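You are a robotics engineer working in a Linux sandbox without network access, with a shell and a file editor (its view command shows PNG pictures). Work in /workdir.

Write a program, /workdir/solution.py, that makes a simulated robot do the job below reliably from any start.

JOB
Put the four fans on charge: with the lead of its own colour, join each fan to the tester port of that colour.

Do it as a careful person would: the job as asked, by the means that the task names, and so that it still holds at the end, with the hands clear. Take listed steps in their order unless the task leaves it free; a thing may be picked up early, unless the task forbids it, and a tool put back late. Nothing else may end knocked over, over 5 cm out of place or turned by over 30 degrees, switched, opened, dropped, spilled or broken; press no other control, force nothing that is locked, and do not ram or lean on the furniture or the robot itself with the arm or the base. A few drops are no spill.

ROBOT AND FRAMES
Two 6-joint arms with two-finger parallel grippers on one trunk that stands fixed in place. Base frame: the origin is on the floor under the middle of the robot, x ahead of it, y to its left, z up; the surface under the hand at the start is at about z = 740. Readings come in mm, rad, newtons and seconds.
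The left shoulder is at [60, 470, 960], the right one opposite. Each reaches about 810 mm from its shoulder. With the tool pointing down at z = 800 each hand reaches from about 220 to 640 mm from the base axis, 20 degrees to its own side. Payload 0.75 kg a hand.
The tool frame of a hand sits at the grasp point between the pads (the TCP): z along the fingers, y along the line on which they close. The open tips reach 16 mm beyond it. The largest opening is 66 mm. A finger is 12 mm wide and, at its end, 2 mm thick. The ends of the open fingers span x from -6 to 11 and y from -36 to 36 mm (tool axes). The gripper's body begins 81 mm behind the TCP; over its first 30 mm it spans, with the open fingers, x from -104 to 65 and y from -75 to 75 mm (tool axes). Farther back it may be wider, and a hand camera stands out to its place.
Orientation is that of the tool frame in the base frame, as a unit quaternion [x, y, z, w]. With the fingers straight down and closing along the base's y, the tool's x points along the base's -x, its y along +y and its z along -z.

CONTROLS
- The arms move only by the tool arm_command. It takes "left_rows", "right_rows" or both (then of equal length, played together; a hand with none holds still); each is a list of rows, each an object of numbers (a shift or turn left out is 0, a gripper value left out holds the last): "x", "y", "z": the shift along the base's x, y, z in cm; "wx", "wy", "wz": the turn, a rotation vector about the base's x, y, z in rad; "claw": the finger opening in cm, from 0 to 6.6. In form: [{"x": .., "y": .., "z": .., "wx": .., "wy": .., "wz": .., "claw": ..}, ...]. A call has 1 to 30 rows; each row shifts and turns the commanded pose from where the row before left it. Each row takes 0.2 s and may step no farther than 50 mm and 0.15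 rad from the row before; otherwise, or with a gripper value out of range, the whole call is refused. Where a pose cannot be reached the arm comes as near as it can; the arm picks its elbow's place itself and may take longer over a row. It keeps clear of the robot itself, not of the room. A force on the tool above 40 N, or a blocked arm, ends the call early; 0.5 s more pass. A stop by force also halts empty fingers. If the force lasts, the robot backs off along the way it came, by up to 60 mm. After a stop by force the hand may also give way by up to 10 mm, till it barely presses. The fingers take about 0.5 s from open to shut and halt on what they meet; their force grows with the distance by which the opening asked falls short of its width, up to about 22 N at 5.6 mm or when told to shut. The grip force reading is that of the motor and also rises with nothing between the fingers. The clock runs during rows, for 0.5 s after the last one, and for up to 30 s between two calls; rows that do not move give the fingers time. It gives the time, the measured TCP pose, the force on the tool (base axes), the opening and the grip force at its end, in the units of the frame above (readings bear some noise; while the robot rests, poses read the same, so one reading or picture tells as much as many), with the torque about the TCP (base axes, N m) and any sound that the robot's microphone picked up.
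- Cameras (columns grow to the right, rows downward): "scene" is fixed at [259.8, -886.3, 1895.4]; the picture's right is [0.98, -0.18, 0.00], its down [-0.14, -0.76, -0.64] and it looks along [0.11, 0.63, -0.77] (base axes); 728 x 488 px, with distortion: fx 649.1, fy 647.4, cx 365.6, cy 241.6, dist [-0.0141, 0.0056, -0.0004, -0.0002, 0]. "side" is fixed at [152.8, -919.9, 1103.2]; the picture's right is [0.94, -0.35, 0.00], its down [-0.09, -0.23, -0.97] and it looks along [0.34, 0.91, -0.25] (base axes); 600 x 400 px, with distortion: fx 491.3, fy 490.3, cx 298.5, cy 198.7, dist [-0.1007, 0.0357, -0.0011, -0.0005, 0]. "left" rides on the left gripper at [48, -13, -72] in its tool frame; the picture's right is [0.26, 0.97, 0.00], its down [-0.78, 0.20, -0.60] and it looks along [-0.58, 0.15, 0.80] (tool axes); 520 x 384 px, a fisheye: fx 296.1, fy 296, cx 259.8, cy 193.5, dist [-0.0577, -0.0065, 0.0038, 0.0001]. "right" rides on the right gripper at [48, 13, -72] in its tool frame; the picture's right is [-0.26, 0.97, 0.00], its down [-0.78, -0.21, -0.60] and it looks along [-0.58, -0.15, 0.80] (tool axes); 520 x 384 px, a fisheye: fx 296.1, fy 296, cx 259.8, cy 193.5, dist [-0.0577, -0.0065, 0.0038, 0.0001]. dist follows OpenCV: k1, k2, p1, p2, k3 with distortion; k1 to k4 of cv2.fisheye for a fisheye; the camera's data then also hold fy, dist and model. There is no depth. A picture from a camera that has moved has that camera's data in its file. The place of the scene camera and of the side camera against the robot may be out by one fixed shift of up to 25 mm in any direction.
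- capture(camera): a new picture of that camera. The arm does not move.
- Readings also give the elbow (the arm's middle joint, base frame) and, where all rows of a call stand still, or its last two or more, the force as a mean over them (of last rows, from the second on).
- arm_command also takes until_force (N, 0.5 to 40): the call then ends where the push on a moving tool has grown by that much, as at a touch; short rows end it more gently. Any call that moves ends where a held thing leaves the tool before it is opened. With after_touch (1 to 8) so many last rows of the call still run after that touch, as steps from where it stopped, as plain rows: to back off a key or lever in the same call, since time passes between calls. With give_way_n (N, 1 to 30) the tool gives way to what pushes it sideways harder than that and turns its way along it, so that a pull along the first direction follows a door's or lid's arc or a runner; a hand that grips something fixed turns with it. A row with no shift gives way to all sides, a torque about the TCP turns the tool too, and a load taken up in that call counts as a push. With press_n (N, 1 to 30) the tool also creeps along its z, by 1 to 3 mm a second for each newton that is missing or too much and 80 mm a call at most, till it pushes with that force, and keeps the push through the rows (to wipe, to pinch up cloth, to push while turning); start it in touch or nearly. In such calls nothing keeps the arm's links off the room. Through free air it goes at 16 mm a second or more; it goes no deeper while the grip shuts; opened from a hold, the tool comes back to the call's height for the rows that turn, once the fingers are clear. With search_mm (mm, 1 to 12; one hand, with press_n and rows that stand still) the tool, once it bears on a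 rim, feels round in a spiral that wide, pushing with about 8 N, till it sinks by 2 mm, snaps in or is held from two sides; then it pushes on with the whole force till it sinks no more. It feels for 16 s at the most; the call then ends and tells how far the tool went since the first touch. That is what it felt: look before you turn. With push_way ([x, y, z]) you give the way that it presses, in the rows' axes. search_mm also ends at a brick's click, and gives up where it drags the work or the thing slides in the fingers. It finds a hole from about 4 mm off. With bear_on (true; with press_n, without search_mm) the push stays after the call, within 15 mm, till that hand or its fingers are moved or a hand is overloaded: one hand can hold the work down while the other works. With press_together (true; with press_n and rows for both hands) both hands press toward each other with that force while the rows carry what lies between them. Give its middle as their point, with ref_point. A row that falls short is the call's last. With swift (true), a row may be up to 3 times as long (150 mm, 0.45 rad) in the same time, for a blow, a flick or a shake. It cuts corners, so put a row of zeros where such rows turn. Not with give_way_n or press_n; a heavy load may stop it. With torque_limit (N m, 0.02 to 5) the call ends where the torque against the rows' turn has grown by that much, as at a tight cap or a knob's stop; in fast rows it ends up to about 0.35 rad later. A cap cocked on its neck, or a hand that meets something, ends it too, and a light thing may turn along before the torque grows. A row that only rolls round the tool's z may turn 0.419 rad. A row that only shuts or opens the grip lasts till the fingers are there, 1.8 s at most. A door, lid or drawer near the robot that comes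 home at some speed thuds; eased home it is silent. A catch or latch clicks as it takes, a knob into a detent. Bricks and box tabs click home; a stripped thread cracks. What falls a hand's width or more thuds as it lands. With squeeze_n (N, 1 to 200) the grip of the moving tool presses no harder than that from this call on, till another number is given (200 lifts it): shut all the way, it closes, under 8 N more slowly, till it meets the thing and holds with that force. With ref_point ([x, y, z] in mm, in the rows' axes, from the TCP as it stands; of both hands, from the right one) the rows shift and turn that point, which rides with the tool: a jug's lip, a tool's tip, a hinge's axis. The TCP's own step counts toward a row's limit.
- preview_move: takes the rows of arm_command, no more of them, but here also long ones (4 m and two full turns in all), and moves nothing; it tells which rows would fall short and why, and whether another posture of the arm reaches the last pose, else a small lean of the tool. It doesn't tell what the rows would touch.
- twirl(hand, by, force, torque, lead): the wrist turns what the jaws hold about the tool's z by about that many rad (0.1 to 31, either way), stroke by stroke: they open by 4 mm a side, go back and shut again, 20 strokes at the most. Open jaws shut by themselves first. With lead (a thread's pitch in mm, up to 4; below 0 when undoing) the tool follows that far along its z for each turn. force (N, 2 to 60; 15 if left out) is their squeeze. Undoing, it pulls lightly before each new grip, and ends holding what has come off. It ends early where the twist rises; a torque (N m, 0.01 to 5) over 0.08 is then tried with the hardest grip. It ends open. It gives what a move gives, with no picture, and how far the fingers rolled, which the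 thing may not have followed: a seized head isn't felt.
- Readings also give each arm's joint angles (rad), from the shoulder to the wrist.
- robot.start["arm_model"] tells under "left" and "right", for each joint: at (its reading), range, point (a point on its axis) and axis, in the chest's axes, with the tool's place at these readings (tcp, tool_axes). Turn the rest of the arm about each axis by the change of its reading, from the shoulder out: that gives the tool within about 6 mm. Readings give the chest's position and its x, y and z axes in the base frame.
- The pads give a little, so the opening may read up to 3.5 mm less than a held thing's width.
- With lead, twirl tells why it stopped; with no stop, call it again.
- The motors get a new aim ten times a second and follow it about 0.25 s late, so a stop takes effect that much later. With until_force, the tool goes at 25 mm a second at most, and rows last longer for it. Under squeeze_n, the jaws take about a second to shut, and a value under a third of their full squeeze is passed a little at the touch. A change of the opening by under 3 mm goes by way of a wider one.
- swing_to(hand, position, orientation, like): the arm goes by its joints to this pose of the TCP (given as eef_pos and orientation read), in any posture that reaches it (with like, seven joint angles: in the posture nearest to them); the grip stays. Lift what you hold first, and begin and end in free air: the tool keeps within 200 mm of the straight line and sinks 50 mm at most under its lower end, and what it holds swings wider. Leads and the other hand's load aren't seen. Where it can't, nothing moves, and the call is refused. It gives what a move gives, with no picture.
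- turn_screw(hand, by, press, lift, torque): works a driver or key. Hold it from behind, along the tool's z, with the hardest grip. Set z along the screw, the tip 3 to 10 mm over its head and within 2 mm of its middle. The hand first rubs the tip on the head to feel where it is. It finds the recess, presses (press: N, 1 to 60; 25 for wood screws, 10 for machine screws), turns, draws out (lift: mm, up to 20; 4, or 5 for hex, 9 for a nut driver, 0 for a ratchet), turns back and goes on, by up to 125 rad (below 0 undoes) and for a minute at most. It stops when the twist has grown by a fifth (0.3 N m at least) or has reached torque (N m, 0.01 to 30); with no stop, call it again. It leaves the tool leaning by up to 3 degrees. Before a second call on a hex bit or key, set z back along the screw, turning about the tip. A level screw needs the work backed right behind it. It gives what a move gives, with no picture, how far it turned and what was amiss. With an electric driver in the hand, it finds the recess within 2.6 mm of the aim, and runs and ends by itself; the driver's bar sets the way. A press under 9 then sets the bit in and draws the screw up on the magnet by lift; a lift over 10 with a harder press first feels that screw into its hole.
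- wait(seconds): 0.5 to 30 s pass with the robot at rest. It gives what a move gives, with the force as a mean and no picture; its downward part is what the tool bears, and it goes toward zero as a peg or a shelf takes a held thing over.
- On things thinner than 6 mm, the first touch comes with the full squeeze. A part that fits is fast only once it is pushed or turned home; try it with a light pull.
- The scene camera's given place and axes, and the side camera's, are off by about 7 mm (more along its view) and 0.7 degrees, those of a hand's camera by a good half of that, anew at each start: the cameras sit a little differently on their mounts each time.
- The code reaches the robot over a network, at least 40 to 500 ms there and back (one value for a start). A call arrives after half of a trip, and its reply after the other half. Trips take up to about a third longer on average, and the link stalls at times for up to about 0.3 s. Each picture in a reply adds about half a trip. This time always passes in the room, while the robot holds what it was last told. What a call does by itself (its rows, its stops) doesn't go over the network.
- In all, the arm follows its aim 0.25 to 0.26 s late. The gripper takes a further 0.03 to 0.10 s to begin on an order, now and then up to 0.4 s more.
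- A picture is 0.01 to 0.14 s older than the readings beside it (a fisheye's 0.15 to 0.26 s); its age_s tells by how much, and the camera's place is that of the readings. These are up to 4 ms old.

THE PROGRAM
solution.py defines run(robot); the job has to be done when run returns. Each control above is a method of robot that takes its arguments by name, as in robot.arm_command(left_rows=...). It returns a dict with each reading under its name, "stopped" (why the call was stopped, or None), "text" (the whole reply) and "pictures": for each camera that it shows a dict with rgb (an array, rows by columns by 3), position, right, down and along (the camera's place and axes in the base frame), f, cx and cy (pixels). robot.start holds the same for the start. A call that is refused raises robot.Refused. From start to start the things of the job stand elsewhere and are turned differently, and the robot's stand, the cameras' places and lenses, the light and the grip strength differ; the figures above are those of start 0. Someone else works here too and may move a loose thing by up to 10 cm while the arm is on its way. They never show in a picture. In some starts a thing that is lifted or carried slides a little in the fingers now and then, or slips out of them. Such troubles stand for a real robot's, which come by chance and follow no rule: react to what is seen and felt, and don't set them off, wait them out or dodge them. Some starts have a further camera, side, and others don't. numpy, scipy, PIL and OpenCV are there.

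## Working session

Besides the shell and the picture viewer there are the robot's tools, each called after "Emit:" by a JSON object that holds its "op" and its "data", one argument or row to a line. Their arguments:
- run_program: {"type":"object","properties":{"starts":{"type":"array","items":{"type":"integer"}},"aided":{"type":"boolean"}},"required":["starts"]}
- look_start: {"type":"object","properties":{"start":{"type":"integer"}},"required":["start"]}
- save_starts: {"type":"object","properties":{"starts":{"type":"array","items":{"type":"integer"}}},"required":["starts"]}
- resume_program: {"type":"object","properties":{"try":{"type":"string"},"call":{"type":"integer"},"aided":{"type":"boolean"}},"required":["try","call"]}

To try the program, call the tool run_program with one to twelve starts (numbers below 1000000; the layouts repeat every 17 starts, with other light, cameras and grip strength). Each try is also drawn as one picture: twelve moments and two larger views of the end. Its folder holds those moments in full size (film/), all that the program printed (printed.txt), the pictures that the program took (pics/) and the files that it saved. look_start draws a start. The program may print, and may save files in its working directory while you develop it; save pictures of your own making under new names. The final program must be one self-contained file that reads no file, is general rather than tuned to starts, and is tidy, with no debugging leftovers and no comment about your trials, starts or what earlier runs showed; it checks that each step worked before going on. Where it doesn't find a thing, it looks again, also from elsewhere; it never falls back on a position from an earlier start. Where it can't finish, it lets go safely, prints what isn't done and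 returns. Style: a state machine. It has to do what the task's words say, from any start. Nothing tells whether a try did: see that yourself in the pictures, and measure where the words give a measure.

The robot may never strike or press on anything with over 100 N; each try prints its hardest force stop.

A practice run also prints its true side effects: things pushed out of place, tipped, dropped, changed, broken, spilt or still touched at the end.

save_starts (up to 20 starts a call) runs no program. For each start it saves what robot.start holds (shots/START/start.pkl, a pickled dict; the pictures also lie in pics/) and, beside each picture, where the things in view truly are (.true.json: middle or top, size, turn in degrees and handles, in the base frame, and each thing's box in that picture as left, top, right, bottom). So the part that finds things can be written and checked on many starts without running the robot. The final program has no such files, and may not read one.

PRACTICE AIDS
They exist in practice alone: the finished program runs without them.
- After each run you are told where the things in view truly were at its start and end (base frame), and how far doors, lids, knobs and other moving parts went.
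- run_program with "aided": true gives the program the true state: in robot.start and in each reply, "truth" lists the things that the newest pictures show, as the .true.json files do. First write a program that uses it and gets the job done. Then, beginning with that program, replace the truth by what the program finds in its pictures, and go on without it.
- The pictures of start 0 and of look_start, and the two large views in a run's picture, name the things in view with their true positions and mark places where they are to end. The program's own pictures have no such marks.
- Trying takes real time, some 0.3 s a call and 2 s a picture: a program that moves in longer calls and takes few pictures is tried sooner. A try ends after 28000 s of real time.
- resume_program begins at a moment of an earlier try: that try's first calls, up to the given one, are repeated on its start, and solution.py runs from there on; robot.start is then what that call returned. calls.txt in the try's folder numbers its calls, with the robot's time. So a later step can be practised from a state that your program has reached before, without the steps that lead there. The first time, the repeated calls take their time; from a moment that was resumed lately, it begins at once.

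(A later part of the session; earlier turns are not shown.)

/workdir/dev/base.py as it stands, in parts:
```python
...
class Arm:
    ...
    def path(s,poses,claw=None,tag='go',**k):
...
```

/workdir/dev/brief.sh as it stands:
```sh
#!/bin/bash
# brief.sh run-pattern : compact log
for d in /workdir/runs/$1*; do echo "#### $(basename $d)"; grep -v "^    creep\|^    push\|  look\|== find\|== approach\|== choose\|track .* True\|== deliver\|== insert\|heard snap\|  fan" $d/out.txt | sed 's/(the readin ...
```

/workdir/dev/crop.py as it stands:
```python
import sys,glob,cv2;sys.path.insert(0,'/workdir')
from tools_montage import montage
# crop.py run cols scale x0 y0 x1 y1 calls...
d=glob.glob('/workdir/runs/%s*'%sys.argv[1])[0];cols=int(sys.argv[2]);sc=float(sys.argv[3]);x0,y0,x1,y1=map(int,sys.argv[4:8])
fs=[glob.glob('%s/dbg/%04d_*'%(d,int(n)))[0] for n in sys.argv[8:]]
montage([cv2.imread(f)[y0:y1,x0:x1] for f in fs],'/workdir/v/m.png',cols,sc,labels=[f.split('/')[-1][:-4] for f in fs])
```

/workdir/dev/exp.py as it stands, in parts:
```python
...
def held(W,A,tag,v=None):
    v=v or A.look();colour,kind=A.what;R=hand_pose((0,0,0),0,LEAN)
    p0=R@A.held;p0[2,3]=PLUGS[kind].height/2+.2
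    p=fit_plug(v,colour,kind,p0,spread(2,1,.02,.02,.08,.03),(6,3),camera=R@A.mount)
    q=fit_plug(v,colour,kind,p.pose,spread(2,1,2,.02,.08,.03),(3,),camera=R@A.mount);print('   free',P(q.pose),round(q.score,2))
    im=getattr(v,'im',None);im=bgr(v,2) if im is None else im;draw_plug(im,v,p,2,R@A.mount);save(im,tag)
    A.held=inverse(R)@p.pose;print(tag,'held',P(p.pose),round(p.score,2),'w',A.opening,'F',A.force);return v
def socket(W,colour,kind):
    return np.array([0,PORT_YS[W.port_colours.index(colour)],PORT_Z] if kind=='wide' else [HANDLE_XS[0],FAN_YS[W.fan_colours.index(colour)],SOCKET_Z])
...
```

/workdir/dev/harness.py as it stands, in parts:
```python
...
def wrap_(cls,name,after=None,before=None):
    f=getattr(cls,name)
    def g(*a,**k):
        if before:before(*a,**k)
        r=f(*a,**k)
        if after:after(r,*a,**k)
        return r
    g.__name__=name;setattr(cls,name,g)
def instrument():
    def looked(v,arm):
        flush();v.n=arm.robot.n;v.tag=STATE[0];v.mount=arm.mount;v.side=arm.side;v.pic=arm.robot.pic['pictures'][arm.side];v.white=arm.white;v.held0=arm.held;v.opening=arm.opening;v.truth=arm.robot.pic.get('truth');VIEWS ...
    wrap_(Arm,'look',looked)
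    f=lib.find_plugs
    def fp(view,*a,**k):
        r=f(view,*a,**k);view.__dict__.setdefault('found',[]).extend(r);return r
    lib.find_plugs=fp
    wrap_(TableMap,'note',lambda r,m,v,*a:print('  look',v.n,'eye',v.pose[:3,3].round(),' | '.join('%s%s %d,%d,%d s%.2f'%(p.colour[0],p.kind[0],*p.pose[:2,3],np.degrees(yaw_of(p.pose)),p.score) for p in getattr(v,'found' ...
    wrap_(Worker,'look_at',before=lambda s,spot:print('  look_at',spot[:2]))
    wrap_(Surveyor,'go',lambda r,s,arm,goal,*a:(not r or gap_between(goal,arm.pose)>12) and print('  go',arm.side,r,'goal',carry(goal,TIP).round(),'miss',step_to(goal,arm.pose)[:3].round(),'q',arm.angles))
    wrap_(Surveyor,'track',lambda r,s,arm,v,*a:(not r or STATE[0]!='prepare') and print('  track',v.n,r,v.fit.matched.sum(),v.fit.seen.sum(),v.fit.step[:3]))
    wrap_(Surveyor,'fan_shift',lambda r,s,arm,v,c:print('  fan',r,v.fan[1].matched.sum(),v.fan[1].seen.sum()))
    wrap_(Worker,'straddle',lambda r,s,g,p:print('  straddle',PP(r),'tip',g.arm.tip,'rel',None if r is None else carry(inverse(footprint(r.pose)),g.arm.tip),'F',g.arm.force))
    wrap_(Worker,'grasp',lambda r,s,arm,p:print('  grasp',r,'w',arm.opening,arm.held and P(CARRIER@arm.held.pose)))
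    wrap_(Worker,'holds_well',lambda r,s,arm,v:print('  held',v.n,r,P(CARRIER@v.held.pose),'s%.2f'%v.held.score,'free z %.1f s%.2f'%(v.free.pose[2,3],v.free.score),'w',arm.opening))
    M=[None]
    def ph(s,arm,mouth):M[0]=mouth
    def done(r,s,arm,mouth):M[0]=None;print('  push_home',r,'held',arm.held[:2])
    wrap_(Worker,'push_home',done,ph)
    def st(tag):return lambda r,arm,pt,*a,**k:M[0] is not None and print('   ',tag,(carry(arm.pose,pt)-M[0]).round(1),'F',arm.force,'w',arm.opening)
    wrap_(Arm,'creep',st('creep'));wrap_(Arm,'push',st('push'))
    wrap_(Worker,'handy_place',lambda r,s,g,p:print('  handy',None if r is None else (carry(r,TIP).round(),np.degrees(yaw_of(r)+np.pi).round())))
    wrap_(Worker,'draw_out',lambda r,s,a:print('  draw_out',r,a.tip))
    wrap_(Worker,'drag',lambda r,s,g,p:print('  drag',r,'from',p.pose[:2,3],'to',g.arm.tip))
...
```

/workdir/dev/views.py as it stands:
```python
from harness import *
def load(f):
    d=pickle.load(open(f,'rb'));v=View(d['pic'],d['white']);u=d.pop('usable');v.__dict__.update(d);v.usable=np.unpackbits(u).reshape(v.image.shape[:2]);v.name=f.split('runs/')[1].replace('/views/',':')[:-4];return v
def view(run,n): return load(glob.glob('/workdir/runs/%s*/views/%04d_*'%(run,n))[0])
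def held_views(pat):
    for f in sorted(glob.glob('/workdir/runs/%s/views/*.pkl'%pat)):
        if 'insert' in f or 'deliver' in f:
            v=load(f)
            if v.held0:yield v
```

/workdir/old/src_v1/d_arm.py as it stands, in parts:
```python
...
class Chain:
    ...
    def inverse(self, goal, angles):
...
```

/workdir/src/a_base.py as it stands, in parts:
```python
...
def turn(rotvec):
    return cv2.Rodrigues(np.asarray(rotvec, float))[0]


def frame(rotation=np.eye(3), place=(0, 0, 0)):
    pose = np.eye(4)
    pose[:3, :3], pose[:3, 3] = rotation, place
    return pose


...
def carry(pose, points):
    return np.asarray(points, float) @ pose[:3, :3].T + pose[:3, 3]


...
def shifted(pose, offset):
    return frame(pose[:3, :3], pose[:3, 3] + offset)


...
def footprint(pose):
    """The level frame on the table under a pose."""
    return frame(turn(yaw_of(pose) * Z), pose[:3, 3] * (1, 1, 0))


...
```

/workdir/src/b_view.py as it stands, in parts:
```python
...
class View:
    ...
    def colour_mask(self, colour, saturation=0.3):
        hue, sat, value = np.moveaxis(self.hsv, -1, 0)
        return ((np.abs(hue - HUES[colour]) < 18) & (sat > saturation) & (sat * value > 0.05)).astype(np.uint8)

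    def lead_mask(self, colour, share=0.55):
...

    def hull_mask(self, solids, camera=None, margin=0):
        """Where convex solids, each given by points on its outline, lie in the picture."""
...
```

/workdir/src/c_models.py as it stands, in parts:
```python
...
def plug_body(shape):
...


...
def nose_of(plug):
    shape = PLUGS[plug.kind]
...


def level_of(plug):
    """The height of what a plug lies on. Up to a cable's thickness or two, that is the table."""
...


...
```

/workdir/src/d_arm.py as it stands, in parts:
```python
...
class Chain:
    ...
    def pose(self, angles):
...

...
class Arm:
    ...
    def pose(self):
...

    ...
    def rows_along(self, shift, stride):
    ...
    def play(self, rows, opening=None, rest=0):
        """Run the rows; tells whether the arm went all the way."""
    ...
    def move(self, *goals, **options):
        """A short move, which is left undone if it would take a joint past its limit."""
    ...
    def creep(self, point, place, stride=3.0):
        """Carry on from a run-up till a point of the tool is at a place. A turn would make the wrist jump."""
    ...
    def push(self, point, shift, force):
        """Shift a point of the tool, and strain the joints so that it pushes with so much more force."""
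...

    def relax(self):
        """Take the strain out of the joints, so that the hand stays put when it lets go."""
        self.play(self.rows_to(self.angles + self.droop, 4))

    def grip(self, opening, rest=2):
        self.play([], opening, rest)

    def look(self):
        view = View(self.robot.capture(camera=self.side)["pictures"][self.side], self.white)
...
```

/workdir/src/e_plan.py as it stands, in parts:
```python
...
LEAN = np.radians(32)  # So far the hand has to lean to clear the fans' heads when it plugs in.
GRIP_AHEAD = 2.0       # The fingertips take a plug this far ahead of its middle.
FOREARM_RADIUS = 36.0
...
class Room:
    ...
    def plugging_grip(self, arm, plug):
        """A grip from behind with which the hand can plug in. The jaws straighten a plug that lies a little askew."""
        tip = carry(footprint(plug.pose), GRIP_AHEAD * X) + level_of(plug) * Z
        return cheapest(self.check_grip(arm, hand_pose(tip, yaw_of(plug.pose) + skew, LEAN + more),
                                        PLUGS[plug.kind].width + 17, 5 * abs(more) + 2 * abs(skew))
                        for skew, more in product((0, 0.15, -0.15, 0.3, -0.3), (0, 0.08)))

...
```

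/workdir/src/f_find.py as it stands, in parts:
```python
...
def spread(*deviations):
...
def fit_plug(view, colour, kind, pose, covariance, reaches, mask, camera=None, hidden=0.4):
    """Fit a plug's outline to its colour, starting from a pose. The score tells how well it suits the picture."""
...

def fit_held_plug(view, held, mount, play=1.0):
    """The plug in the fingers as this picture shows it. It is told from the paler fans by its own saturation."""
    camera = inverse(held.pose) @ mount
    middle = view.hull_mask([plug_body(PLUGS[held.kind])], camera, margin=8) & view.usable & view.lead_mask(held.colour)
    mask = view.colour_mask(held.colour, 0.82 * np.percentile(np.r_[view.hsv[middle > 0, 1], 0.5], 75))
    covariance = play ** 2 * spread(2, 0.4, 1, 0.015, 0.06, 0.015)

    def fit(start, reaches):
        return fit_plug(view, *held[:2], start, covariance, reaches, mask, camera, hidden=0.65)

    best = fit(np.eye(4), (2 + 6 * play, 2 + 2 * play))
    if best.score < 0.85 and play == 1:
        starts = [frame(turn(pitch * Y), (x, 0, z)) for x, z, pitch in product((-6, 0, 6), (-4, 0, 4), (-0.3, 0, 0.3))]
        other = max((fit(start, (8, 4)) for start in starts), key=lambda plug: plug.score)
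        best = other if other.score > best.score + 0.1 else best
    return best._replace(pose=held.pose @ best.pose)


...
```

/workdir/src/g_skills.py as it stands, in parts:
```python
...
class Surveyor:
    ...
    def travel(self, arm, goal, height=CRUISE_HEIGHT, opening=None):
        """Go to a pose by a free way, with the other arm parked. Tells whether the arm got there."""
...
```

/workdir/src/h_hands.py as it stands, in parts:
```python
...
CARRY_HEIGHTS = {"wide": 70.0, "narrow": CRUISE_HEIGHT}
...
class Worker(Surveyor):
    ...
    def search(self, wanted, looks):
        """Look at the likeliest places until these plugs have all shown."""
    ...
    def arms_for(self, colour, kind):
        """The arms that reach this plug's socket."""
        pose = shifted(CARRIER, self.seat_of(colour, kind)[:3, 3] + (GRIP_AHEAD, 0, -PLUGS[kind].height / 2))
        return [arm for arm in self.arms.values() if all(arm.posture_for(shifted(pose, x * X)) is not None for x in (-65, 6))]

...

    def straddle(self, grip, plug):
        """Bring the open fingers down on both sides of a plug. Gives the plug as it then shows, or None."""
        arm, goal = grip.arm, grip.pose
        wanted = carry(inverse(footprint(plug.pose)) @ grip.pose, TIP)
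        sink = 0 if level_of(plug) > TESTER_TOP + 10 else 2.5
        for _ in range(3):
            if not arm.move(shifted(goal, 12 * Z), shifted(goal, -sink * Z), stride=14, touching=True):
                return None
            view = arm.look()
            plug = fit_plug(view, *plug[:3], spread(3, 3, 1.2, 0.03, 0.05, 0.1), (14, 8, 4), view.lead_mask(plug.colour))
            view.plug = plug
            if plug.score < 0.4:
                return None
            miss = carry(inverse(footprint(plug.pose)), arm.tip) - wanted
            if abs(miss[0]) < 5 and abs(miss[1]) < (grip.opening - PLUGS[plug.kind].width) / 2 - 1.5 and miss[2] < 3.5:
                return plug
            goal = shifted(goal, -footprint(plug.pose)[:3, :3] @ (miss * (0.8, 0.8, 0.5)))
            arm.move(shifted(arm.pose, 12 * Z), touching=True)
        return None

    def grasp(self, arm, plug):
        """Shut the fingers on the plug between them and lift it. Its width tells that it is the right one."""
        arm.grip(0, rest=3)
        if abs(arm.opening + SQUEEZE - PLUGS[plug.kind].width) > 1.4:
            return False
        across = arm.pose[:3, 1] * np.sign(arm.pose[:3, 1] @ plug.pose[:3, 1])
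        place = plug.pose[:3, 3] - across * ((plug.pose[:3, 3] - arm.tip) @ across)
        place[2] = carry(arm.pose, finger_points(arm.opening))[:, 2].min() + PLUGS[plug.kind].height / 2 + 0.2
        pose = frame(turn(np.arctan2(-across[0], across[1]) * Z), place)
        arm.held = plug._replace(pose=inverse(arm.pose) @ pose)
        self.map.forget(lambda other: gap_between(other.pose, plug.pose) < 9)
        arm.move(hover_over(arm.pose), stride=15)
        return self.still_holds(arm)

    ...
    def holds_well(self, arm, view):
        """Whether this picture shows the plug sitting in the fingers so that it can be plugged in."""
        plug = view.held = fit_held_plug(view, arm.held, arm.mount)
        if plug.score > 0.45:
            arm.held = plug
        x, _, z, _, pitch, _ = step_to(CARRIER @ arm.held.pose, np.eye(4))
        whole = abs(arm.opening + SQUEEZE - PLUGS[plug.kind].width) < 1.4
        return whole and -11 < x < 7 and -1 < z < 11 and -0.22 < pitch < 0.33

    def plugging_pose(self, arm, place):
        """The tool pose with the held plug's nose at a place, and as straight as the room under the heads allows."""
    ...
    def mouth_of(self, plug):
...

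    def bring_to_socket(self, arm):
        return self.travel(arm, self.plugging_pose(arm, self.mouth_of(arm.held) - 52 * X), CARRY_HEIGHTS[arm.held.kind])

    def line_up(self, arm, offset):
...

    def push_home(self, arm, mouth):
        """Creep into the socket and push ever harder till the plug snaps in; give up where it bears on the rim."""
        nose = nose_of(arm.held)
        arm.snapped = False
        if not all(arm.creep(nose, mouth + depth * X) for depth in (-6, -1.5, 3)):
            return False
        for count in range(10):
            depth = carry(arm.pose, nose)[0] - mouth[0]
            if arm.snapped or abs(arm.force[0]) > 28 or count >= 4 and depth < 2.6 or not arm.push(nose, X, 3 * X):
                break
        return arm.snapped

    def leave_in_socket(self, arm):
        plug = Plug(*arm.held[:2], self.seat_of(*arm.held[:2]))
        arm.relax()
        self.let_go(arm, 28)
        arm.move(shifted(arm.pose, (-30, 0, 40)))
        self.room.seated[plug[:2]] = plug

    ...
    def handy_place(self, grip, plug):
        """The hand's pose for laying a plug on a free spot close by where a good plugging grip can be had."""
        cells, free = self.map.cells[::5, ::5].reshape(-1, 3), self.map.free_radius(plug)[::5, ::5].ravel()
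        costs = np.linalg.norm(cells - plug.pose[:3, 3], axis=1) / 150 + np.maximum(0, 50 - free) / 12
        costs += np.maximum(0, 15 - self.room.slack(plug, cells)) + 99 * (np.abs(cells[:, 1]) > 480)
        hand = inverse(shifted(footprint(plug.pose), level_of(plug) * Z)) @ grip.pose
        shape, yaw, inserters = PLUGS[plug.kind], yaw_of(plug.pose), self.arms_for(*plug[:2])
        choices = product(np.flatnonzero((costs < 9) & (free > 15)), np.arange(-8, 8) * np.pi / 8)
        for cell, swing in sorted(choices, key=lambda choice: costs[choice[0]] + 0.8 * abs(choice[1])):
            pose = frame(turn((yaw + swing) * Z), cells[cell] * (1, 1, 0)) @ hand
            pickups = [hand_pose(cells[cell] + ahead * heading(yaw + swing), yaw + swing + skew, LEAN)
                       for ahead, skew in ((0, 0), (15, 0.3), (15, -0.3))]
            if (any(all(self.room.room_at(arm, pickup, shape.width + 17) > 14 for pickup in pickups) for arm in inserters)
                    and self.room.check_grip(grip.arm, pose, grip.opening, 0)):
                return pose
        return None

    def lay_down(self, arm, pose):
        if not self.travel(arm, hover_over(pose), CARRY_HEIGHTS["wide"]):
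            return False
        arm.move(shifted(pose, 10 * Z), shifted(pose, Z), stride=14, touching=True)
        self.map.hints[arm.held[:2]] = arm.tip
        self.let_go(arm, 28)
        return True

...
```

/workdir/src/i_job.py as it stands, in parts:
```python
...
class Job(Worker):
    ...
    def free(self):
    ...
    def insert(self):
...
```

```bash
cd /workdir && cat > dev/ed.py <<'E'
import re
def sub(f,a,b):
    f='/workdir/src/'+f if '/' not in f else f
    s=open(f).read();assert s.count(a)==1,(f,s.count(a),a);open(f,'w').write(s.replace(a,b))
def put(f,name,new):
    """replace def/class `name` (top level or method) by new text"""
    f='/workdir/src/'+f if '/' not in f else f
    s=open(f).read();m=list(re.finditer(r'^( *)(def|class) %s\b'%name,s,re.M));assert len(m)==1,(f,name,len(m));m=m[0];ind=len(m.group(1))
    e=re.compile(r'\n+(?= {0,%d}[^ \n)\]])'%ind).search(s,m.end());end=e.start() if e else len(s.rstrip('\n'))
    tail=s[end:]
    if not new.strip():tail=tail.lstrip('\n')
    open(f,'w').write(s[:m.start()]+new.strip('\n')+tail)
E
python - <<'E'
import sys;sys.path.insert(0,'dev')
from ed import *
put('f_find.py','fit_held_plug','''
def fit_held_plug(view, held, mount):
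    """The plug in the fingers as this picture shows it. It is told from the paler fans by its own saturation."""
    camera = inverse(held.pose) @ mount
    around = view.hull_mask([plug_body(PLUGS[held.kind])], camera, margin=8) & view.usable & view.lead_mask(held.colour)
    mask = view.colour_mask(held.colour, 0.82 * np.percentile(np.r_[view.hsv[around > 0, 1], 0.5], 75))

    def fit(start):
        return fit_plug(view, *held[:2], start, spread(2, 0.4, 1, 0.015, 0.06, 0.015), (8, 4), mask, camera, hidden=0.65)

    best = fit(np.eye(4))
    if best.score < 0.8:
        starts = [frame(turn(pitch * Y), (x, 0, z)) for x, z, pitch in product((-6, 0, 6), (-4, 0, 4), (-0.3, 0, 0.3))]
        other = max(map(fit, starts), key=lambda plug: plug.score)
        best = other if other.score > best.score + 0.12 else best
    # The plug's distance shows only by its size, so a small change along the line of sight is mostly noise.
    rise, sight = best.pose[2, 3], camera[:3, 3]
    view.rise = rise
    noise = 0.6 * rise / max(sight[2], 25) * sight if abs(rise) < 2.2 else 0
    return best._replace(pose=held.pose @ shifted(best.pose, -noise))
''')
sub('e_plan.py','''GRIP_AHEAD = 2.0       # The fingertips take a plug this far ahead of its middle.''','''GRIP_BEHIND = 2.0      # The fingertips take a plug so far behind its middle that they stay off the socket.''')
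sub('e_plan.py','GRIP_AHEAD * X','-GRIP_BEHIND * X')
sub('h_hands.py','(GRIP_AHEAD, 0, -PLUGS[kind].height / 2)','(-GRIP_BEHIND, 0, -PLUGS[kind].height / 2)')
sub('h_hands.py','for x in (-65, 6)','for x in (-75, 6)')
put('h_hands.py','straddle','''
    def straddle(self, grip, plug):
        """Bring the open fingers down on both sides of a plug. Gives the plug as it then shows, or None."""
        arm = grip.arm
        hold = inverse(footprint(plug.pose)) @ grip.pose
        for _ in range(3):
            goal = footprint(plug.pose) @ hold
            if not arm.come_down(goal, 0 if level_of(plug) > TESTER_TOP + 10 else 1.5):
                return None
            view = arm.look()
            plug = fit_plug(view, *plug[:3], spread(3, 3, 0.5, 0.03, 0.05, 0.1), (14, 8, 4), view.lead_mask(plug.colour))
            view.plug = plug
            if plug.score < 0.4:
                return None
            along, aside, up = carry(inverse(footprint(plug.pose)), arm.tip) - carry(hold, TIP)
            if -5 < along < 3.5 and abs(aside) < (grip.opening - PLUGS[plug.kind].width) / 2 - 1.5 and up < 3.5:
                return plug
            arm.move(shifted(arm.pose, 22 * Z), touching=True)
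        return None
''')
sub('h_hands.py','''        arm.grip(0, rest=3)
        if abs(''','''        if not arm.grip(0, rest=3) or abs(''')
put('d_arm.py','grip','''
    def grip(self, opening, rest=2):
        return self.play([], opening, rest)
''')
sub('d_arm.py','''    def relax(self):''','''    def come_down(self, goal, sink):
        """Come down to a pose and a little beyond, so as to touch, and rest there lightly."""
        if not self.move(shifted(goal, 14 * Z), stride=12):
            return False
        done = self.play(self.rows_along(carry(goal, TIP) - self.tip - sink * Z, 5))
        self.relax()
        return done

    def relax(self):''')
sub('h_hands.py','''        x, _, z, _, pitch, _ =''','''        ahead, _, height, _, pitch, _ =''')
sub('h_hands.py','-11 < x < 7 and -1 < z < 11 and','-4.3 < ahead < 11 and -1 < height < 11 and')
sub('h_hands.py','''        return self.travel(arm, self.plugging_pose(arm, self.mouth_of(arm.held) - 52 * X), CARRY_HEIGHTS[arm.held.kind])
''','''        return self.travel(arm, self.waiting_pose(arm), CARRY_HEIGHTS[arm.held.kind])

    def back_off(self, arm):
        arm.relax()
        arm.move(shifted(arm.pose, -20 * X), stride=5, touching=True)
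        arm.move(self.waiting_pose(arm), stride=15, rest=1)
''')
sub('h_hands.py','''    def bring_to_socket(''','''    def waiting_pose(self, arm):
        return self.plugging_pose(arm, self.mouth_of(arm.held) - 62 * X)

    def bring_to_socket(''')
put('h_hands.py','push_home','''
    def push_home(self, arm, mouth):
        """Creep into the socket and push ever harder till the plug snaps in; give up where it bears on the rim."""
        nose, idle_force = nose_of(arm.held), arm.force[0]
        arm.snapped = False
        if not all(arm.creep(nose, mouth + depth * X) for depth in (-6, -1.5, 3)):
            return False
        for _ in range(10):
            entered = carry(arm.pose, nose)[0] - mouth[0] > 2.8
            if arm.snapped or idle_force - arm.force[0] > (26 if entered else 12) or not arm.push(nose, X, 3 * X):
                break
        return arm.snapped
''')
sub('h_hands.py','''+ 99 * (np.abs(cells[:, 1]) > 480)''','''+ 99 * (np.abs(cells[:, 1]) > 480) + np.maximum(0, cells[:, 0] - 40) / 120''')
sub('h_hands.py','''        arm.move(shifted(pose, 10 * Z), shifted(pose, Z), stride=14, touching=True)
''','''        arm.come_down(pose, -1)
''')
sub('i_job.py','''            arm.relax()
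            arm.move(shifted(arm.pose, -40 * X), stride=8, rest=1)
''','''            self.back_off(arm)
''')
sub('/workdir/dev/harness.py',"""'free z %.1f s%.2f'%(v.free.pose[2,3],v.free.score)""","""'rise %.1f'%v.rise""")
sub('/workdir/dev/harness.py',"""    M=[None]
""","""    M=[None];F=open('follow.txt','w',buffering=1);Q=[0]
    def fb(arm,path,*a,**k):Q[0]=np.array(path[-2]) if len(path)>1 else arm.angles
    wrap_(Arm,'follow',lambda r,arm,path,*a,**k:r and not k.get('touching') and print(arm.sign,*np.r_[Q[0],path[-1],arm.aim,arm.angles].round(5),k.get('stride',40),k.get('rest',0),file=F),fb)
""")
E
```

```text
(no output)
```

Emit:
{"op": "run_program", "data": {
  "starts": [34,38,39,41,43,47]
}}

```text
start 34: the program ran to its end; ended at 541 s after 305 calls; force stops 0; side effects: none; picture: runs/027_start34/film.png
truly, at the start (base frame, mm): purple lead middle [317.0, 387.0, 742.0]; purple wide plug middle [434.0, 418.0, 744.0], turned -86.0 degrees; purple narrow plug middle [436.0, 370.0, 744.0], turned -86.0 degrees; green lead middle [428.0, 239.0, 742.0]; green wide plug middle [514.0, 325.0, 744.0], turned -56.0 degrees; green narrow plug middle [540.0, 285.0, 744.0], turned -56.0 degrees; yellow lead middle [291.0, -244.0, 742.0]; yellow wide plug middle [370.0, -151.0, 744.0], turned -52.0 degrees; yellow narrow plug middle [399.0, -190.0, 744.0], turned -52.0 degrees; blue lead middle [512.0, -359.0, 742.0]; blue wide plug middle [629.0, -393.0, 744.0], turned -118.0 degrees; blue narrow plug middle [606.0, -435.0, 744.0], turned -118.0 degrees; hand fan middle [555.0, 159.0, 898.0], turned -90.0 degrees; hand fan middle [555.0, 53.0, 898.0], turned -90.0 degrees; hand fan middle [555.0, -159.0, 898.0], turned -90.0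 degrees; hand fan middle [555.0, -53.0, 898.0], turned -90.0 degrees
truly, at the end (base frame, mm): purple lead middle [416.0, 135.0, 784.0]; purple wide plug middle [446.0, 42.0, 771.0], turned -90.0 degrees; purple narrow plug middle [511.0, 159.0, 871.0], turned -89.0 degrees; green lead middle [430.0, 108.0, 786.0]; green wide plug middle [447.0, 125.0, 771.0], turned -90.0 degrees; green narrow plug middle [511.0, 53.0, 871.0], turned -90.0 degrees; yellow lead middle [386.0, -53.0, 802.0]; yellow wide plug middle [447.0, -125.0, 771.0], turned -90.0 degrees; yellow narrow plug middle [512.0, -53.0, 871.0], turned -90.0 degrees; blue lead middle [371.0, -156.0, 752.0]; blue wide plug middle [447.0, -42.0, 771.0], turned -90.0 degrees; blue narrow plug middle [449.0, -120.0, 744.0], turned -25.0 degrees; hand fan middle [555.0, -159.0, 898.0], turned -90.0 degrees; hand fan middle [555.0, 159.0, 898.0], turned -90.0 degrees
seated 8 t=541 sb=2.0

start 38: the program ran to its end; ended at 598 s after 337 calls; force stops 0; side effects: none; picture: runs/027_start38/film.png
truly, at the start (base frame, mm): purple lead middle [488.0, 443.0, 742.0]; purple wide plug middle [605.0, 474.0, 744.0], turned -86.0 degrees; purple narrow plug middle [607.0, 426.0, 744.0], turned -86.0 degrees; green lead middle [497.0, 329.0, 742.0]; green wide plug middle [612.0, 371.0, 744.0], turned -82.0 degrees; green narrow plug middle [618.0, 323.0, 744.0], turned -82.0 degrees; yellow lead middle [323.0, -176.0, 742.0]; yellow wide plug middle [438.0, -215.0, 744.0], turned -120.0 degrees; yellow narrow plug middle [413.0, -256.0, 744.0], turned -120.0 degrees; blue lead middle [373.0, -395.0, 742.0]; blue wide plug middle [470.0, -321.0, 744.0], turned -64.0 degrees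; blue narrow plug middle [490.0, -365.0, 744.0], turned -64.0 degrees; hand fan middle [555.0, -109.0, 898.0], turned -90.0 degrees; hand fan middle [555.0, -3.0, 898.0], turned -90.0 degrees; hand fan middle [555.0, 209.0, 898.0], turned -90.0 degrees; hand fan middle [555.0, 103.0, 898.0], turned -90.0 degrees
truly, at the end (base frame, mm): purple lead middle [370.0, 210.0, 758.0]; purple wide plug middle [447.0, 92.0, 770.0], turned -90.0 degrees; purple narrow plug middle [461.0, 344.0, 747.0], turned 142.0 degrees; green lead middle [436.0, 149.0, 784.0]; green wide plug middle [448.0, 175.0, 771.0], turned -90.0 degrees; green narrow plug middle [511.0, 103.0, 871.0], turned -90.0 degrees; yellow lead middle [381.0, -8.0, 808.0]; yellow wide plug middle [448.0, -75.0, 771.0], turned -90.0 degrees; yellow narrow plug middle [512.0, -3.0, 871.0], turned -90.0 degrees; blue lead middle [385.0, -86.0, 790.0]; blue wide plug middle [448.0, 8.0, 771.0], turned -90.0 degrees; blue narrow plug middle [512.0, -109.0, 871.0], turned -90.0 degrees; hand fan middle [555.0, 209.0, 898.0], turned -90.0 degrees; hand fan middle [555.0, 103.0, 898.0], turned -90.0 degrees; hand fan middle [555.0, -109.0, 898.0], turned -90.0 degrees
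seated 7 t=598 sb=10.5

start 39: the program ran to its end; ended at 654 s after 371 calls; force stops 0; side effects: none; picture: runs/027_start39/film.png
truly, at the start (base frame, mm): purple lead middle [292.0, 326.0, 742.0]; purple wide plug middle [413.0, 336.0, 744.0], turned -96.0 degrees; purple narrow plug middle [406.0, 288.0, 744.0], turned -96.0 degrees; green lead middle [282.0, 140.0, 742.0]; green wide plug middle [400.0, 171.0, 744.0], turned -87.0 degrees; green narrow plug middle [401.0, 123.0, 744.0], turned -87.0 degrees; yellow lead middle [498.0, -244.0, 743.0]; yellow wide plug middle [621.0, -225.0, 744.0], turned -116.0 degrees; yellow narrow plug middle [599.0, -268.0, 744.0], turned -116.0 degrees; blue lead middle [436.0, -422.0, 742.0]; blue wide plug middle [537.0, -353.0, 744.0], turned -67.0 degrees; blue narrow plug middle [555.0, -398.0, 744.0], turned -67.0 degrees; hand fan middle [555.0, -159.0, 898.0], turned -90.0 degrees; hand fan middle [555.0, -53.0, 898.0], turned -90.0 degrees; hand fan middle [555.0, 159.0, 898.0], turned -90.0 degrees; hand fan middle [555.0, 53.0, 898.0], turned -90.0 degrees
truly, at the end (base frame, mm): purple lead middle [402.0, 136.0, 796.0]; purple wide plug middle [447.0, 42.0, 770.0], turned -90.0 degrees; purple narrow plug middle [511.0, 159.0, 871.0], turned -90.0 degrees; green lead middle [321.0, 103.0, 748.0]; green wide plug middle [446.0, 125.0, 771.0], turned -90.0 degrees; green narrow plug middle [424.0, 118.0, 744.0], turned -64.0 degrees; yellow lead middle [442.0, -164.0, 796.0]; yellow wide plug middle [558.0, -242.0, 744.0], turned 118.0 degrees; yellow narrow plug middle [511.0, -54.0, 871.0], turned -90.0 degrees; blue lead middle [390.0, -138.0, 784.0]; blue wide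 plug middle [448.0, -42.0, 771.0], turned -90.0 degrees; blue narrow plug middle [512.0, -159.0, 871.0], turned -90.0 degrees; hand fan middle [555.0, 159.0, 898.0], turned -90.0 degrees; hand fan middle [555.0, -159.0, 898.0], turned -90.0 degrees; hand fan middle [555.0, 53.0, 898.0], turned -90.0 degrees
seated 6 t=654 sb=23.5

start 41: the program ran to its end; ended at 900 s after 434 calls; force stops 0; side effects: none; picture: runs/027_start41/film.png
truly, at the start (base frame, mm): purple lead middle [338.0, 607.0, 742.0]; purple wide plug middle [450.0, 560.0, 744.0], turned -124.0 degrees; purple narrow plug middle [422.0, 521.0, 744.0], turned -124.0 degrees; green lead middle [419.0, 478.0, 742.0]; green wide plug middle [540.0, 504.0, 744.0], turned -94.0 degrees; green narrow plug middle [535.0, 456.0, 744.0], turned -94.0 degrees; yellow lead middle [279.0, -175.0, 743.0]; yellow wide plug middle [371.0, -95.0, 744.0], turned -60.0 degrees; yellow narrow plug middle [394.0, -137.0, 745.0], turned -60.0 degrees; blue lead middle [417.0, -150.0, 742.0]; blue wide plug middle [538.0, -137.0, 744.0], turned -95.0 degrees; blue narrow plug middle [533.0, -185.0, 744.0], turned -95.0 degrees; hand fan middle [505.0, 309.0, 898.0], turned -90.0 degrees; hand fan middle [505.0, 203.0, 898.0], turned -90.0 degrees; hand fan middle [505.0, -9.0, 898.0], turned -90.0 degrees; hand fan middle [505.0, 97.0, 898.0], turned -90.0 degrees
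truly, at the end (base frame, mm): purple lead middle [366.0, 286.0, 783.0]; purple wide plug middle [397.0, 192.0, 771.0], turned -90.0 degrees; purple narrow plug middle [461.0, 308.0, 870.0], turned -86.0 degrees; green lead middle [376.0, 253.0, 787.0]; green wide plug middle [397.0, 275.0, 771.0], turned -90.0 degrees; green narrow plug middle [461.0, 203.0, 871.0], turned -90.0 degrees; yellow lead middle [332.0, 94.0, 814.0]; yellow wide plug middle [397.0, 25.0, 771.0], turned -90.0 degrees; yellow narrow plug middle [460.0, 96.0, 870.0], turned -89.0 degrees; blue lead middle [336.0, -84.0, 791.0]; blue wide plug middle [284.0, -115.0, 744.0], turned 14.0 degrees; blue narrow plug middle [460.0, -11.0, 870.0], turned -85.0 degrees; hand fan middle [505.0, 309.0, 898.0], turned -90.0 degrees; hand fan middle [505.0, 203.0, 898.0], turned -90.0 degrees; hand fan middle [505.0, 97.0, 898.0], turned -90.0 degrees
seated 7 t=899 sb=14.5

start 43: the program ran to its end; ended at 731 s after 396 calls; force stops 0; side effects: none; picture: runs/027_start43/film.png
truly, at the start (base frame, mm): purple lead middle [450.0, 517.0, 742.0]; purple wide plug middle [571.0, 512.0, 744.0], turned -104.0 degrees; purple narrow plug middle [559.0, 465.0, 744.0], turned -104.0 degrees; green lead middle [288.0, 271.0, 742.0]; green wide plug middle [410.0, 274.0, 744.0], turned -100.0 degrees; green narrow plug middle [400.0, 227.0, 744.0], turned -100.0 degrees; yellow lead middle [359.0, -206.0, 742.0]; yellow wide plug middle [467.0, -151.0, 744.0], turned -74.0 degrees; yellow narrow plug middle [479.0, -197.0, 744.0], turned -74.0 degrees; blue lead middle [305.0, -386.0, 742.0]; blue wide plug middle [385.0, -296.0, 744.0], turned -53.0 degrees; blue narrow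 plug middle [413.0, -335.0, 744.0], turned -53.0 degrees; hand fan middle [555.0, -59.0, 898.0], turned -90.0 degrees; hand fan middle [555.0, 47.0, 898.0], turned -90.0 degrees; hand fan middle [555.0, 259.0, 898.0], turned -90.0 degrees; hand fan middle [555.0, 153.0, 898.0], turned -90.0 degrees
truly, at the end (base frame, mm): purple lead middle [391.0, 241.0, 794.0]; purple wide plug middle [447.0, 142.0, 771.0], turned -90.0 degrees; purple narrow plug middle [512.0, 259.0, 870.0], turned 89.0 degrees; green lead middle [313.0, 237.0, 748.0]; green wide plug middle [447.0, 225.0, 771.0], turned -90.0 degrees; green narrow plug middle [404.0, 222.0, 744.0], turned -76.0 degrees; yellow lead middle [381.0, 42.0, 815.0]; yellow wide plug middle [447.0, -25.0, 771.0], turned -90.0 degrees; yellow narrow plug middle [511.0, 47.0, 870.0], turned -90.0 degrees; blue lead middle [398.0, 20.0, 859.0]; blue wide plug middle [447.0, 58.0, 771.0], turned -90.0 degrees; blue narrow plug middle [511.0, -58.0, 872.0], turned -91.0 degrees; hand fan middle [555.0, 259.0, 898.0], turned -90.0 degrees; hand fan middle [555.0, 153.0, 898.0], turned -90.0 degrees
seated 7 t=730 sb=11.5

start 47: the program ran to its end; ended at 598 s after 340 calls; force stops 0; side effects: none; picture: runs/027_start47/film.png
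truly, at the start (base frame, mm): purple lead middle [465.0, 350.0, 742.0]; purple wide plug middle [554.0, 434.0, 744.0], turned -58.0 degrees; purple narrow plug middle [578.0, 393.0, 744.0], turned -58.0 degrees; green lead middle [510.0, 261.0, 742.0]; green wide plug middle [620.0, 284.0, 744.0], turned -74.0 degrees; green narrow plug middle [632.0, 237.0, 744.0], turned -74.0 degrees; yellow lead middle [435.0, -242.0, 742.0]; yellow wide plug middle [553.0, -280.0, 744.0], turned -129.0 degrees; yellow narrow plug middle [521.0, -317.0, 744.0], turned -129.0 degrees; blue lead middle [343.0, -348.0, 742.0]; blue wide plug middle [452.0, -403.0, 744.0], turned -128.0 degrees; blue narrow plug middle [421.0, -440.0, 744.0], turned -128.0 degrees; hand fan middle [555.0, 159.0, 898.0], turned -90.0 degrees; hand fan middle [555.0, 53.0, 898.0], turned -90.0 degrees; hand fan middle [555.0, -159.0, 898.0], turned -90.0 degrees; hand fan middle [555.0, -53.0, 898.0], turned -90.0 degrees
truly, at the end (base frame, mm): purple lead middle [403.0, 133.0, 776.0]; purple wide plug middle [448.0, 42.0, 771.0], turned -90.0 degrees; purple narrow plug middle [512.0, 159.0, 871.0], turned 90.0 degrees; green lead middle [412.0, 126.0, 789.0]; green wide plug middle [448.0, 125.0, 771.0], turned -90.0 degrees; green narrow plug middle [511.0, 53.0, 870.0], turned -90.0 degrees; yellow lead middle [372.0, -85.0, 814.0]; yellow wide plug middle [447.0, -125.0, 771.0], turned -90.0 degrees; yellow narrow plug middle [511.0, -53.0, 870.0], turned -91.0 degrees; blue lead middle [383.0, -135.0, 792.0]; blue wide plug middle [447.0, -42.0, 771.0], turned -90.0 degrees; blue narrow plug middle [511.0, -159.0, 871.0], turned -90.0 degrees; hand fan middle [555.0, 159.0, 898.0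], turned -90.0 degrees; hand fan middle [555.0, -159.0, 898.0], turned -90.0 degrees; hand fan middle [555.0, 53.0, 898.0], turned -90.0 degrees
seated 8 t=598 sb=2.5
```

```bash
cd /workdir; grep -n "blue', 'narrow" runs/027_start34/out.txt | head -3 | cut -c1-80; awk "/== pick.*'blue', 'narrow'/{f=1} f{print} /== choose/{if(f)exit}" runs/027_start34/out.txt | sed 's/  */ /g' | cut -c1-130; for s in 38 39 41 43; do tail -3 runs/027_start$s/out.txt | cut -c1-200; done
```

```text
104:== find call 149 t=253 ('blue', 'narrow') sb 0.0 
107:== approach call 151 t=260 ('blue', 'narrow') sb 0.0 bn [  18.3 -324.8    5.
109:== pick call 153 t=266 ('blue', 'narrow') sb 0.0 bn [  16.6 -326.4    3.6] y
== pick call 153 t=266 ('blue', 'narrow') sb 0.0 bn [ 16.6 -326.4 3.6] ypr[-47. 0.8 -0.5] s0.97 d130 deliver right c0.5
 straddle bn [ 17.7 -327.7 3.4] ypr[-47. -0.2 0.3] s1.00 d102 tip [ 14.87 -324.37 0.49] rel [-4.35 0.16 0.49] F [-0.7 0.9 1.8]
 grasp True w 12.1 [4.4 0. 4.2] ypr[ 0. 0.7 -0. ]
== deliver call 159 t=275 ('blue', 'narrow') sb 0.0 
== insert call 160 t=281 ('blue', 'narrow') sb 0.0 
 track 161 True 106 111 [-0.32 0.08 -0.05]
 held 161 True [ 7.2 -0.4 1. ] ypr[ 0.2 -2.3 -0.1] s0.90 rise -3.2 w 12.1
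 track 164 True 67 73 [ 0.16 -0.2 0.04]
 held 164 True [ 7.3 -0.7 1.1] ypr[-0.1 -1.9 -0. ] s0.90 rise 0.2 w 12.1
 fan [-0.29 0.06 0.11] 12 13
 creep [-6. -0.2 0.1] F [-4.5 -3. -0.1] w 12.1
 creep [-1.4 -0.1 -0.7] F [-5. -4.2 0.1] w 12.1
 creep [ 3.3 -0. -0.1] F [-4.7 -3.9 0.2] w 12.1
 push [ 4.6 -0.8 -0.9] F [-4.2 -2.3 -1. ] w 12.1
 push [ 6.2 -1.2 -0.9] F [-11.9 -4. -1.6] w 12.1
 push [ 7. -1.3 -1.1] F [-11.8 -4. -2.1] w 12.1
 push [ 8.2 -1. -1.1] F [-16.4 -4. -1.1] w 12.1
 !call 172 stopped None heard snap 
 push [10.6 -1.1 -1.2] F [-13.6 -0.2 -4.4] w 12.1
 push_home True held ('blue', 'narrow')
== choose call 176 t=303 ('blue', 'narrow') sb 0.0 
  go right True goal [-136. -479.  290.] miss [ -4.  -0. -13.] q [ 0.13 -0.25  1.84  0.02  1.56  0.08]
Not done: the narrow plug of the purple lead is not in its socket.
END seated 7 calls 337 t 598.4 {('purple', 'narrow'): 10.0, ('green', 'narrow'): 0.5}
Not done: the wide plug of the yellow lead is not in its socket.
Not done: the narrow plug of the green lead is not in its socket.
END seated 6 calls 371 t 653.6 {('purple', 'wide'): 1.0, ('yellow', 'wide'): 10.0, ('yellow', 'narrow'): 0.5, ('green', 'narrow'): 12}
== finish call 433 t=895 ('green', 'narrow') sb 0.5 
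Not done: the wide plug of the blue lead is not in its socket.
END seated 7 calls 434 t 899.4 {('blue', 'wide'): 10.0, ('yellow', 'narrow'): 4.0, ('green', 'narrow'): 0.5}
  go right True goal [-178. -519.  290.] miss [ -3.  -1. -15.] q [ 0.19 -0.4   1.97  0.05  1.56  0.22]
Not done: the narrow plug of the green lead is not in its socket.
END seated 7 calls 396 t 730.5 {('yellow', 'wide'): 0.5, ('blue', 'wide'): 0.5, ('yellow', 'narrow'): 0.5, ('green', 'narrow'): 10.0}
```

```bash
cd /workdir && awk "/== find.*'purple', 'narrow'/{f=1} f{print}" runs/027_start38/out.txt | sed 's/  */ /g' | cut -c1-150 | head -16; echo ....; awk "/== find.*'green', 'narrow'/{f=1} f{print}" runs/027_start43/out.txt | sed 's/  */ /g' | cut -c1-150 | head -14; echo ...;  awk "/== find.*'yellow', 'wide'/{f=1} f{print}" runs/027_start39/out.txt | sed 's/  */ /g' | cut -c1-150 | head -24
```

```text
== find call 191 t=313 ('purple', 'narrow') sb 0.0 
 look_at [135. 365.]
 go right True goal [-136. -479. 290.] miss [ -5. -1. -17.] q [ 0.14 -0.25 1.83 0.02 1.56 0.09]
 go left True goal [ 99. 351. 152.] miss [ 5. -2. 12.] q [0.1 0.93 0.67 0.09 1.86 0.04]
 look 194 eye [ 86. 343. 235.] gn 26,269,57 s0.91
 look_at [115. 300.]
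 look 196 eye [ 53. 273. 325.] gn 27,270,58 s0.91
 look_at [135. 440.]
 look 198 eye [ 91. 406. 245.] 
 look_at [-55. 250.]
 look 200 eye [-169. 274. 228.] gn 27,270,57 s0.90 | pn 3,297,46 s0.49
== approach call 200 t=329 ('purple', 'narrow') sb 0.0 pn [ 3.1 297.1 3.5] ypr[46.6 0.1 0. ] s0.49 d284
 look 202 eye [-49. 225. 88.] gn 27,269,56 s0.94
== find call 202 t=337 ('purple', 'narrow') sb 0.5 
 look_at [ -5. 290.]
 look 204 eye [-121. 298. 229.] gn 26,270,57 s0.97 | pn 1,296,45 s0.47
....
== find call 260 t=478 ('green', 'narrow') sb 0.0 
== approach call 260 t=478 ('green', 'narrow') sb 0.0 gn [-56.2 121.1 3.9] ypr[13.1 -0.1 -0.3] s0.47 d421
 look 262 eye [-135. 91. 89.] gn -56,122,12 s0.91
== pick call 262 t=482 ('green', 'narrow') sb 0.0 gn [-56.7 122.2 4.5] ypr[12.9 0.7 0.4] s0.91 d119 deliver left c1.6
 straddle None tip [-57.21 121.98 0.84] rel None F [ 0. 0.7 -1.6]
== find call 268 t=490 ('green', 'narrow') sb 1.0 
 look_at [-65. 120.]
 look 270 eye [-118. 120. 247.] 
 look_at [-55. 60.]
 look 272 eye [-158. 110. 227.] 
 look_at [-220. 175.]
 look 274 eye [-269. 185. 252.] gn -57,123,11 s0.80
== approach call 274 t=502 ('green', 'narrow') sb 1.0 gn [-57. 123.4 3.8] ypr[11.7 -0. 0. ] s0.80 d332
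 look 276 eye [-142. 97. 83.] gn -53,122,12 s0.94
...
== find call 114 t=173 ('yellow', 'wide') sb 0.0 
== approach call 114 t=173 ('yellow', 'wide') sb 0.0 yw [ 140.6 -270.9 3.6] ypr[-23.8 0.1 -0.3] s0.73 d379
 go left True goal [-150. 415. 290.] miss [ -0. 2. -15.] q [ 0.18 -0.31 1.89 0.07 1.54 0.17]
 go right True goal [ 134. -270. 40.] miss [11. -1. 15.] q [ 0.36 0.79 1.32 -0. 0.77 0.8 ]
 look 117 eye [ 71. -251. 105.] bw 74,-355,22 s0.86 | bn 94,-397,22 s0.61 | yw 160,-225,-25 s0.97 | yn 138,-268,-26 s0.94
== approach call 117 t=183 ('yellow', 'wide') sb 0.5 yw [ 160.3 -225.2 1.9] ypr[-26. 0.1 -0.8] s0.97 d139
 look 119 eye [ 94. -220. 113.] yn 138,-268,-26 s0.76
== find call 119 t=185 ('yellow', 'wide') sb 1.0 
 look_at [ 155. -230.]
 look 121 eye [ -66. -283. 244.] bn 95,-397,22 s0.97 | bw 76,-353,22 s0.97 | yn 139,-268,-25 s0.95 | yw 160,-225,-25 s0.52
== approach call 121 t=190 ('yellow', 'wide') sb 1.0 yw [ 160.7 -225.3 3.2] ypr[-25.9 0.3 -0.7] s0.52 d336
 look 123 eye [ 92. -218. 112.] yn 136,-266,-25 s0.79
== find call 123 t=195 ('yellow', 'wide') sb 1.5 
 look_at [ 155. -230.]
 look 125 eye [ -66. -282. 241.] bw 76,-353,22 s1.00 | bn 94,-397,22 s0.97 | yn 138,-268,-25 s0.99 | yw 160,-225,-25 s0.62
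== approach call 125 t=199 ('yellow', 'wide') sb 1.5 yw [ 160.4 -225.4 3.2] ypr[-25.5 0.4 -0.7] s0.62 d333
 look 127 eye [ 94. -220. 113.] yn 138,-268,-26 s0.76
== find call 127 t=205 ('yellow', 'wide') sb 2.0 
 look_at [ 155. -230.]
 look 129 eye [ -69. -283. 242.] bw 76,-353,22 s0.99 | bn 94,-398,23 s0.97 | yn 138,-269,-25 s0.94 | yw 160,-225,-25 s0.58
== approach call 129 t=210 ('yellow', 'wide') sb 2.0 yw [ 160.3 -225.8 3.2] ypr[-25.2 0.4 -0.6] s0.58 d335
 look 131 eye [ 95. -222. 115.] yn 137,-268,-26 s0.76 | yw 158,-225,-26 s0.40
== pick call 131 t=214 ('yellow', 'wide') sb 2.0 yw [ 158.8 -225.5 1.8] ypr[-26.2 0.6 -0.3] s0.40 d130 relocate right c2.4
 straddle None tip [ 155.11 -223.36 2.41] rel None F [-5. -1.8 0.2]
```

```bash
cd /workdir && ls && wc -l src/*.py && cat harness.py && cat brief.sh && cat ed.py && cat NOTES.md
```

```text
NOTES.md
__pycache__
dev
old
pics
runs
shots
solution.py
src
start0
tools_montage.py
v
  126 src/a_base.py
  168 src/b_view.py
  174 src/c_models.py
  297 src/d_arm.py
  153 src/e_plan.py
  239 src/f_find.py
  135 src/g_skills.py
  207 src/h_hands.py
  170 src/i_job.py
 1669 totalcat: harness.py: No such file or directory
```

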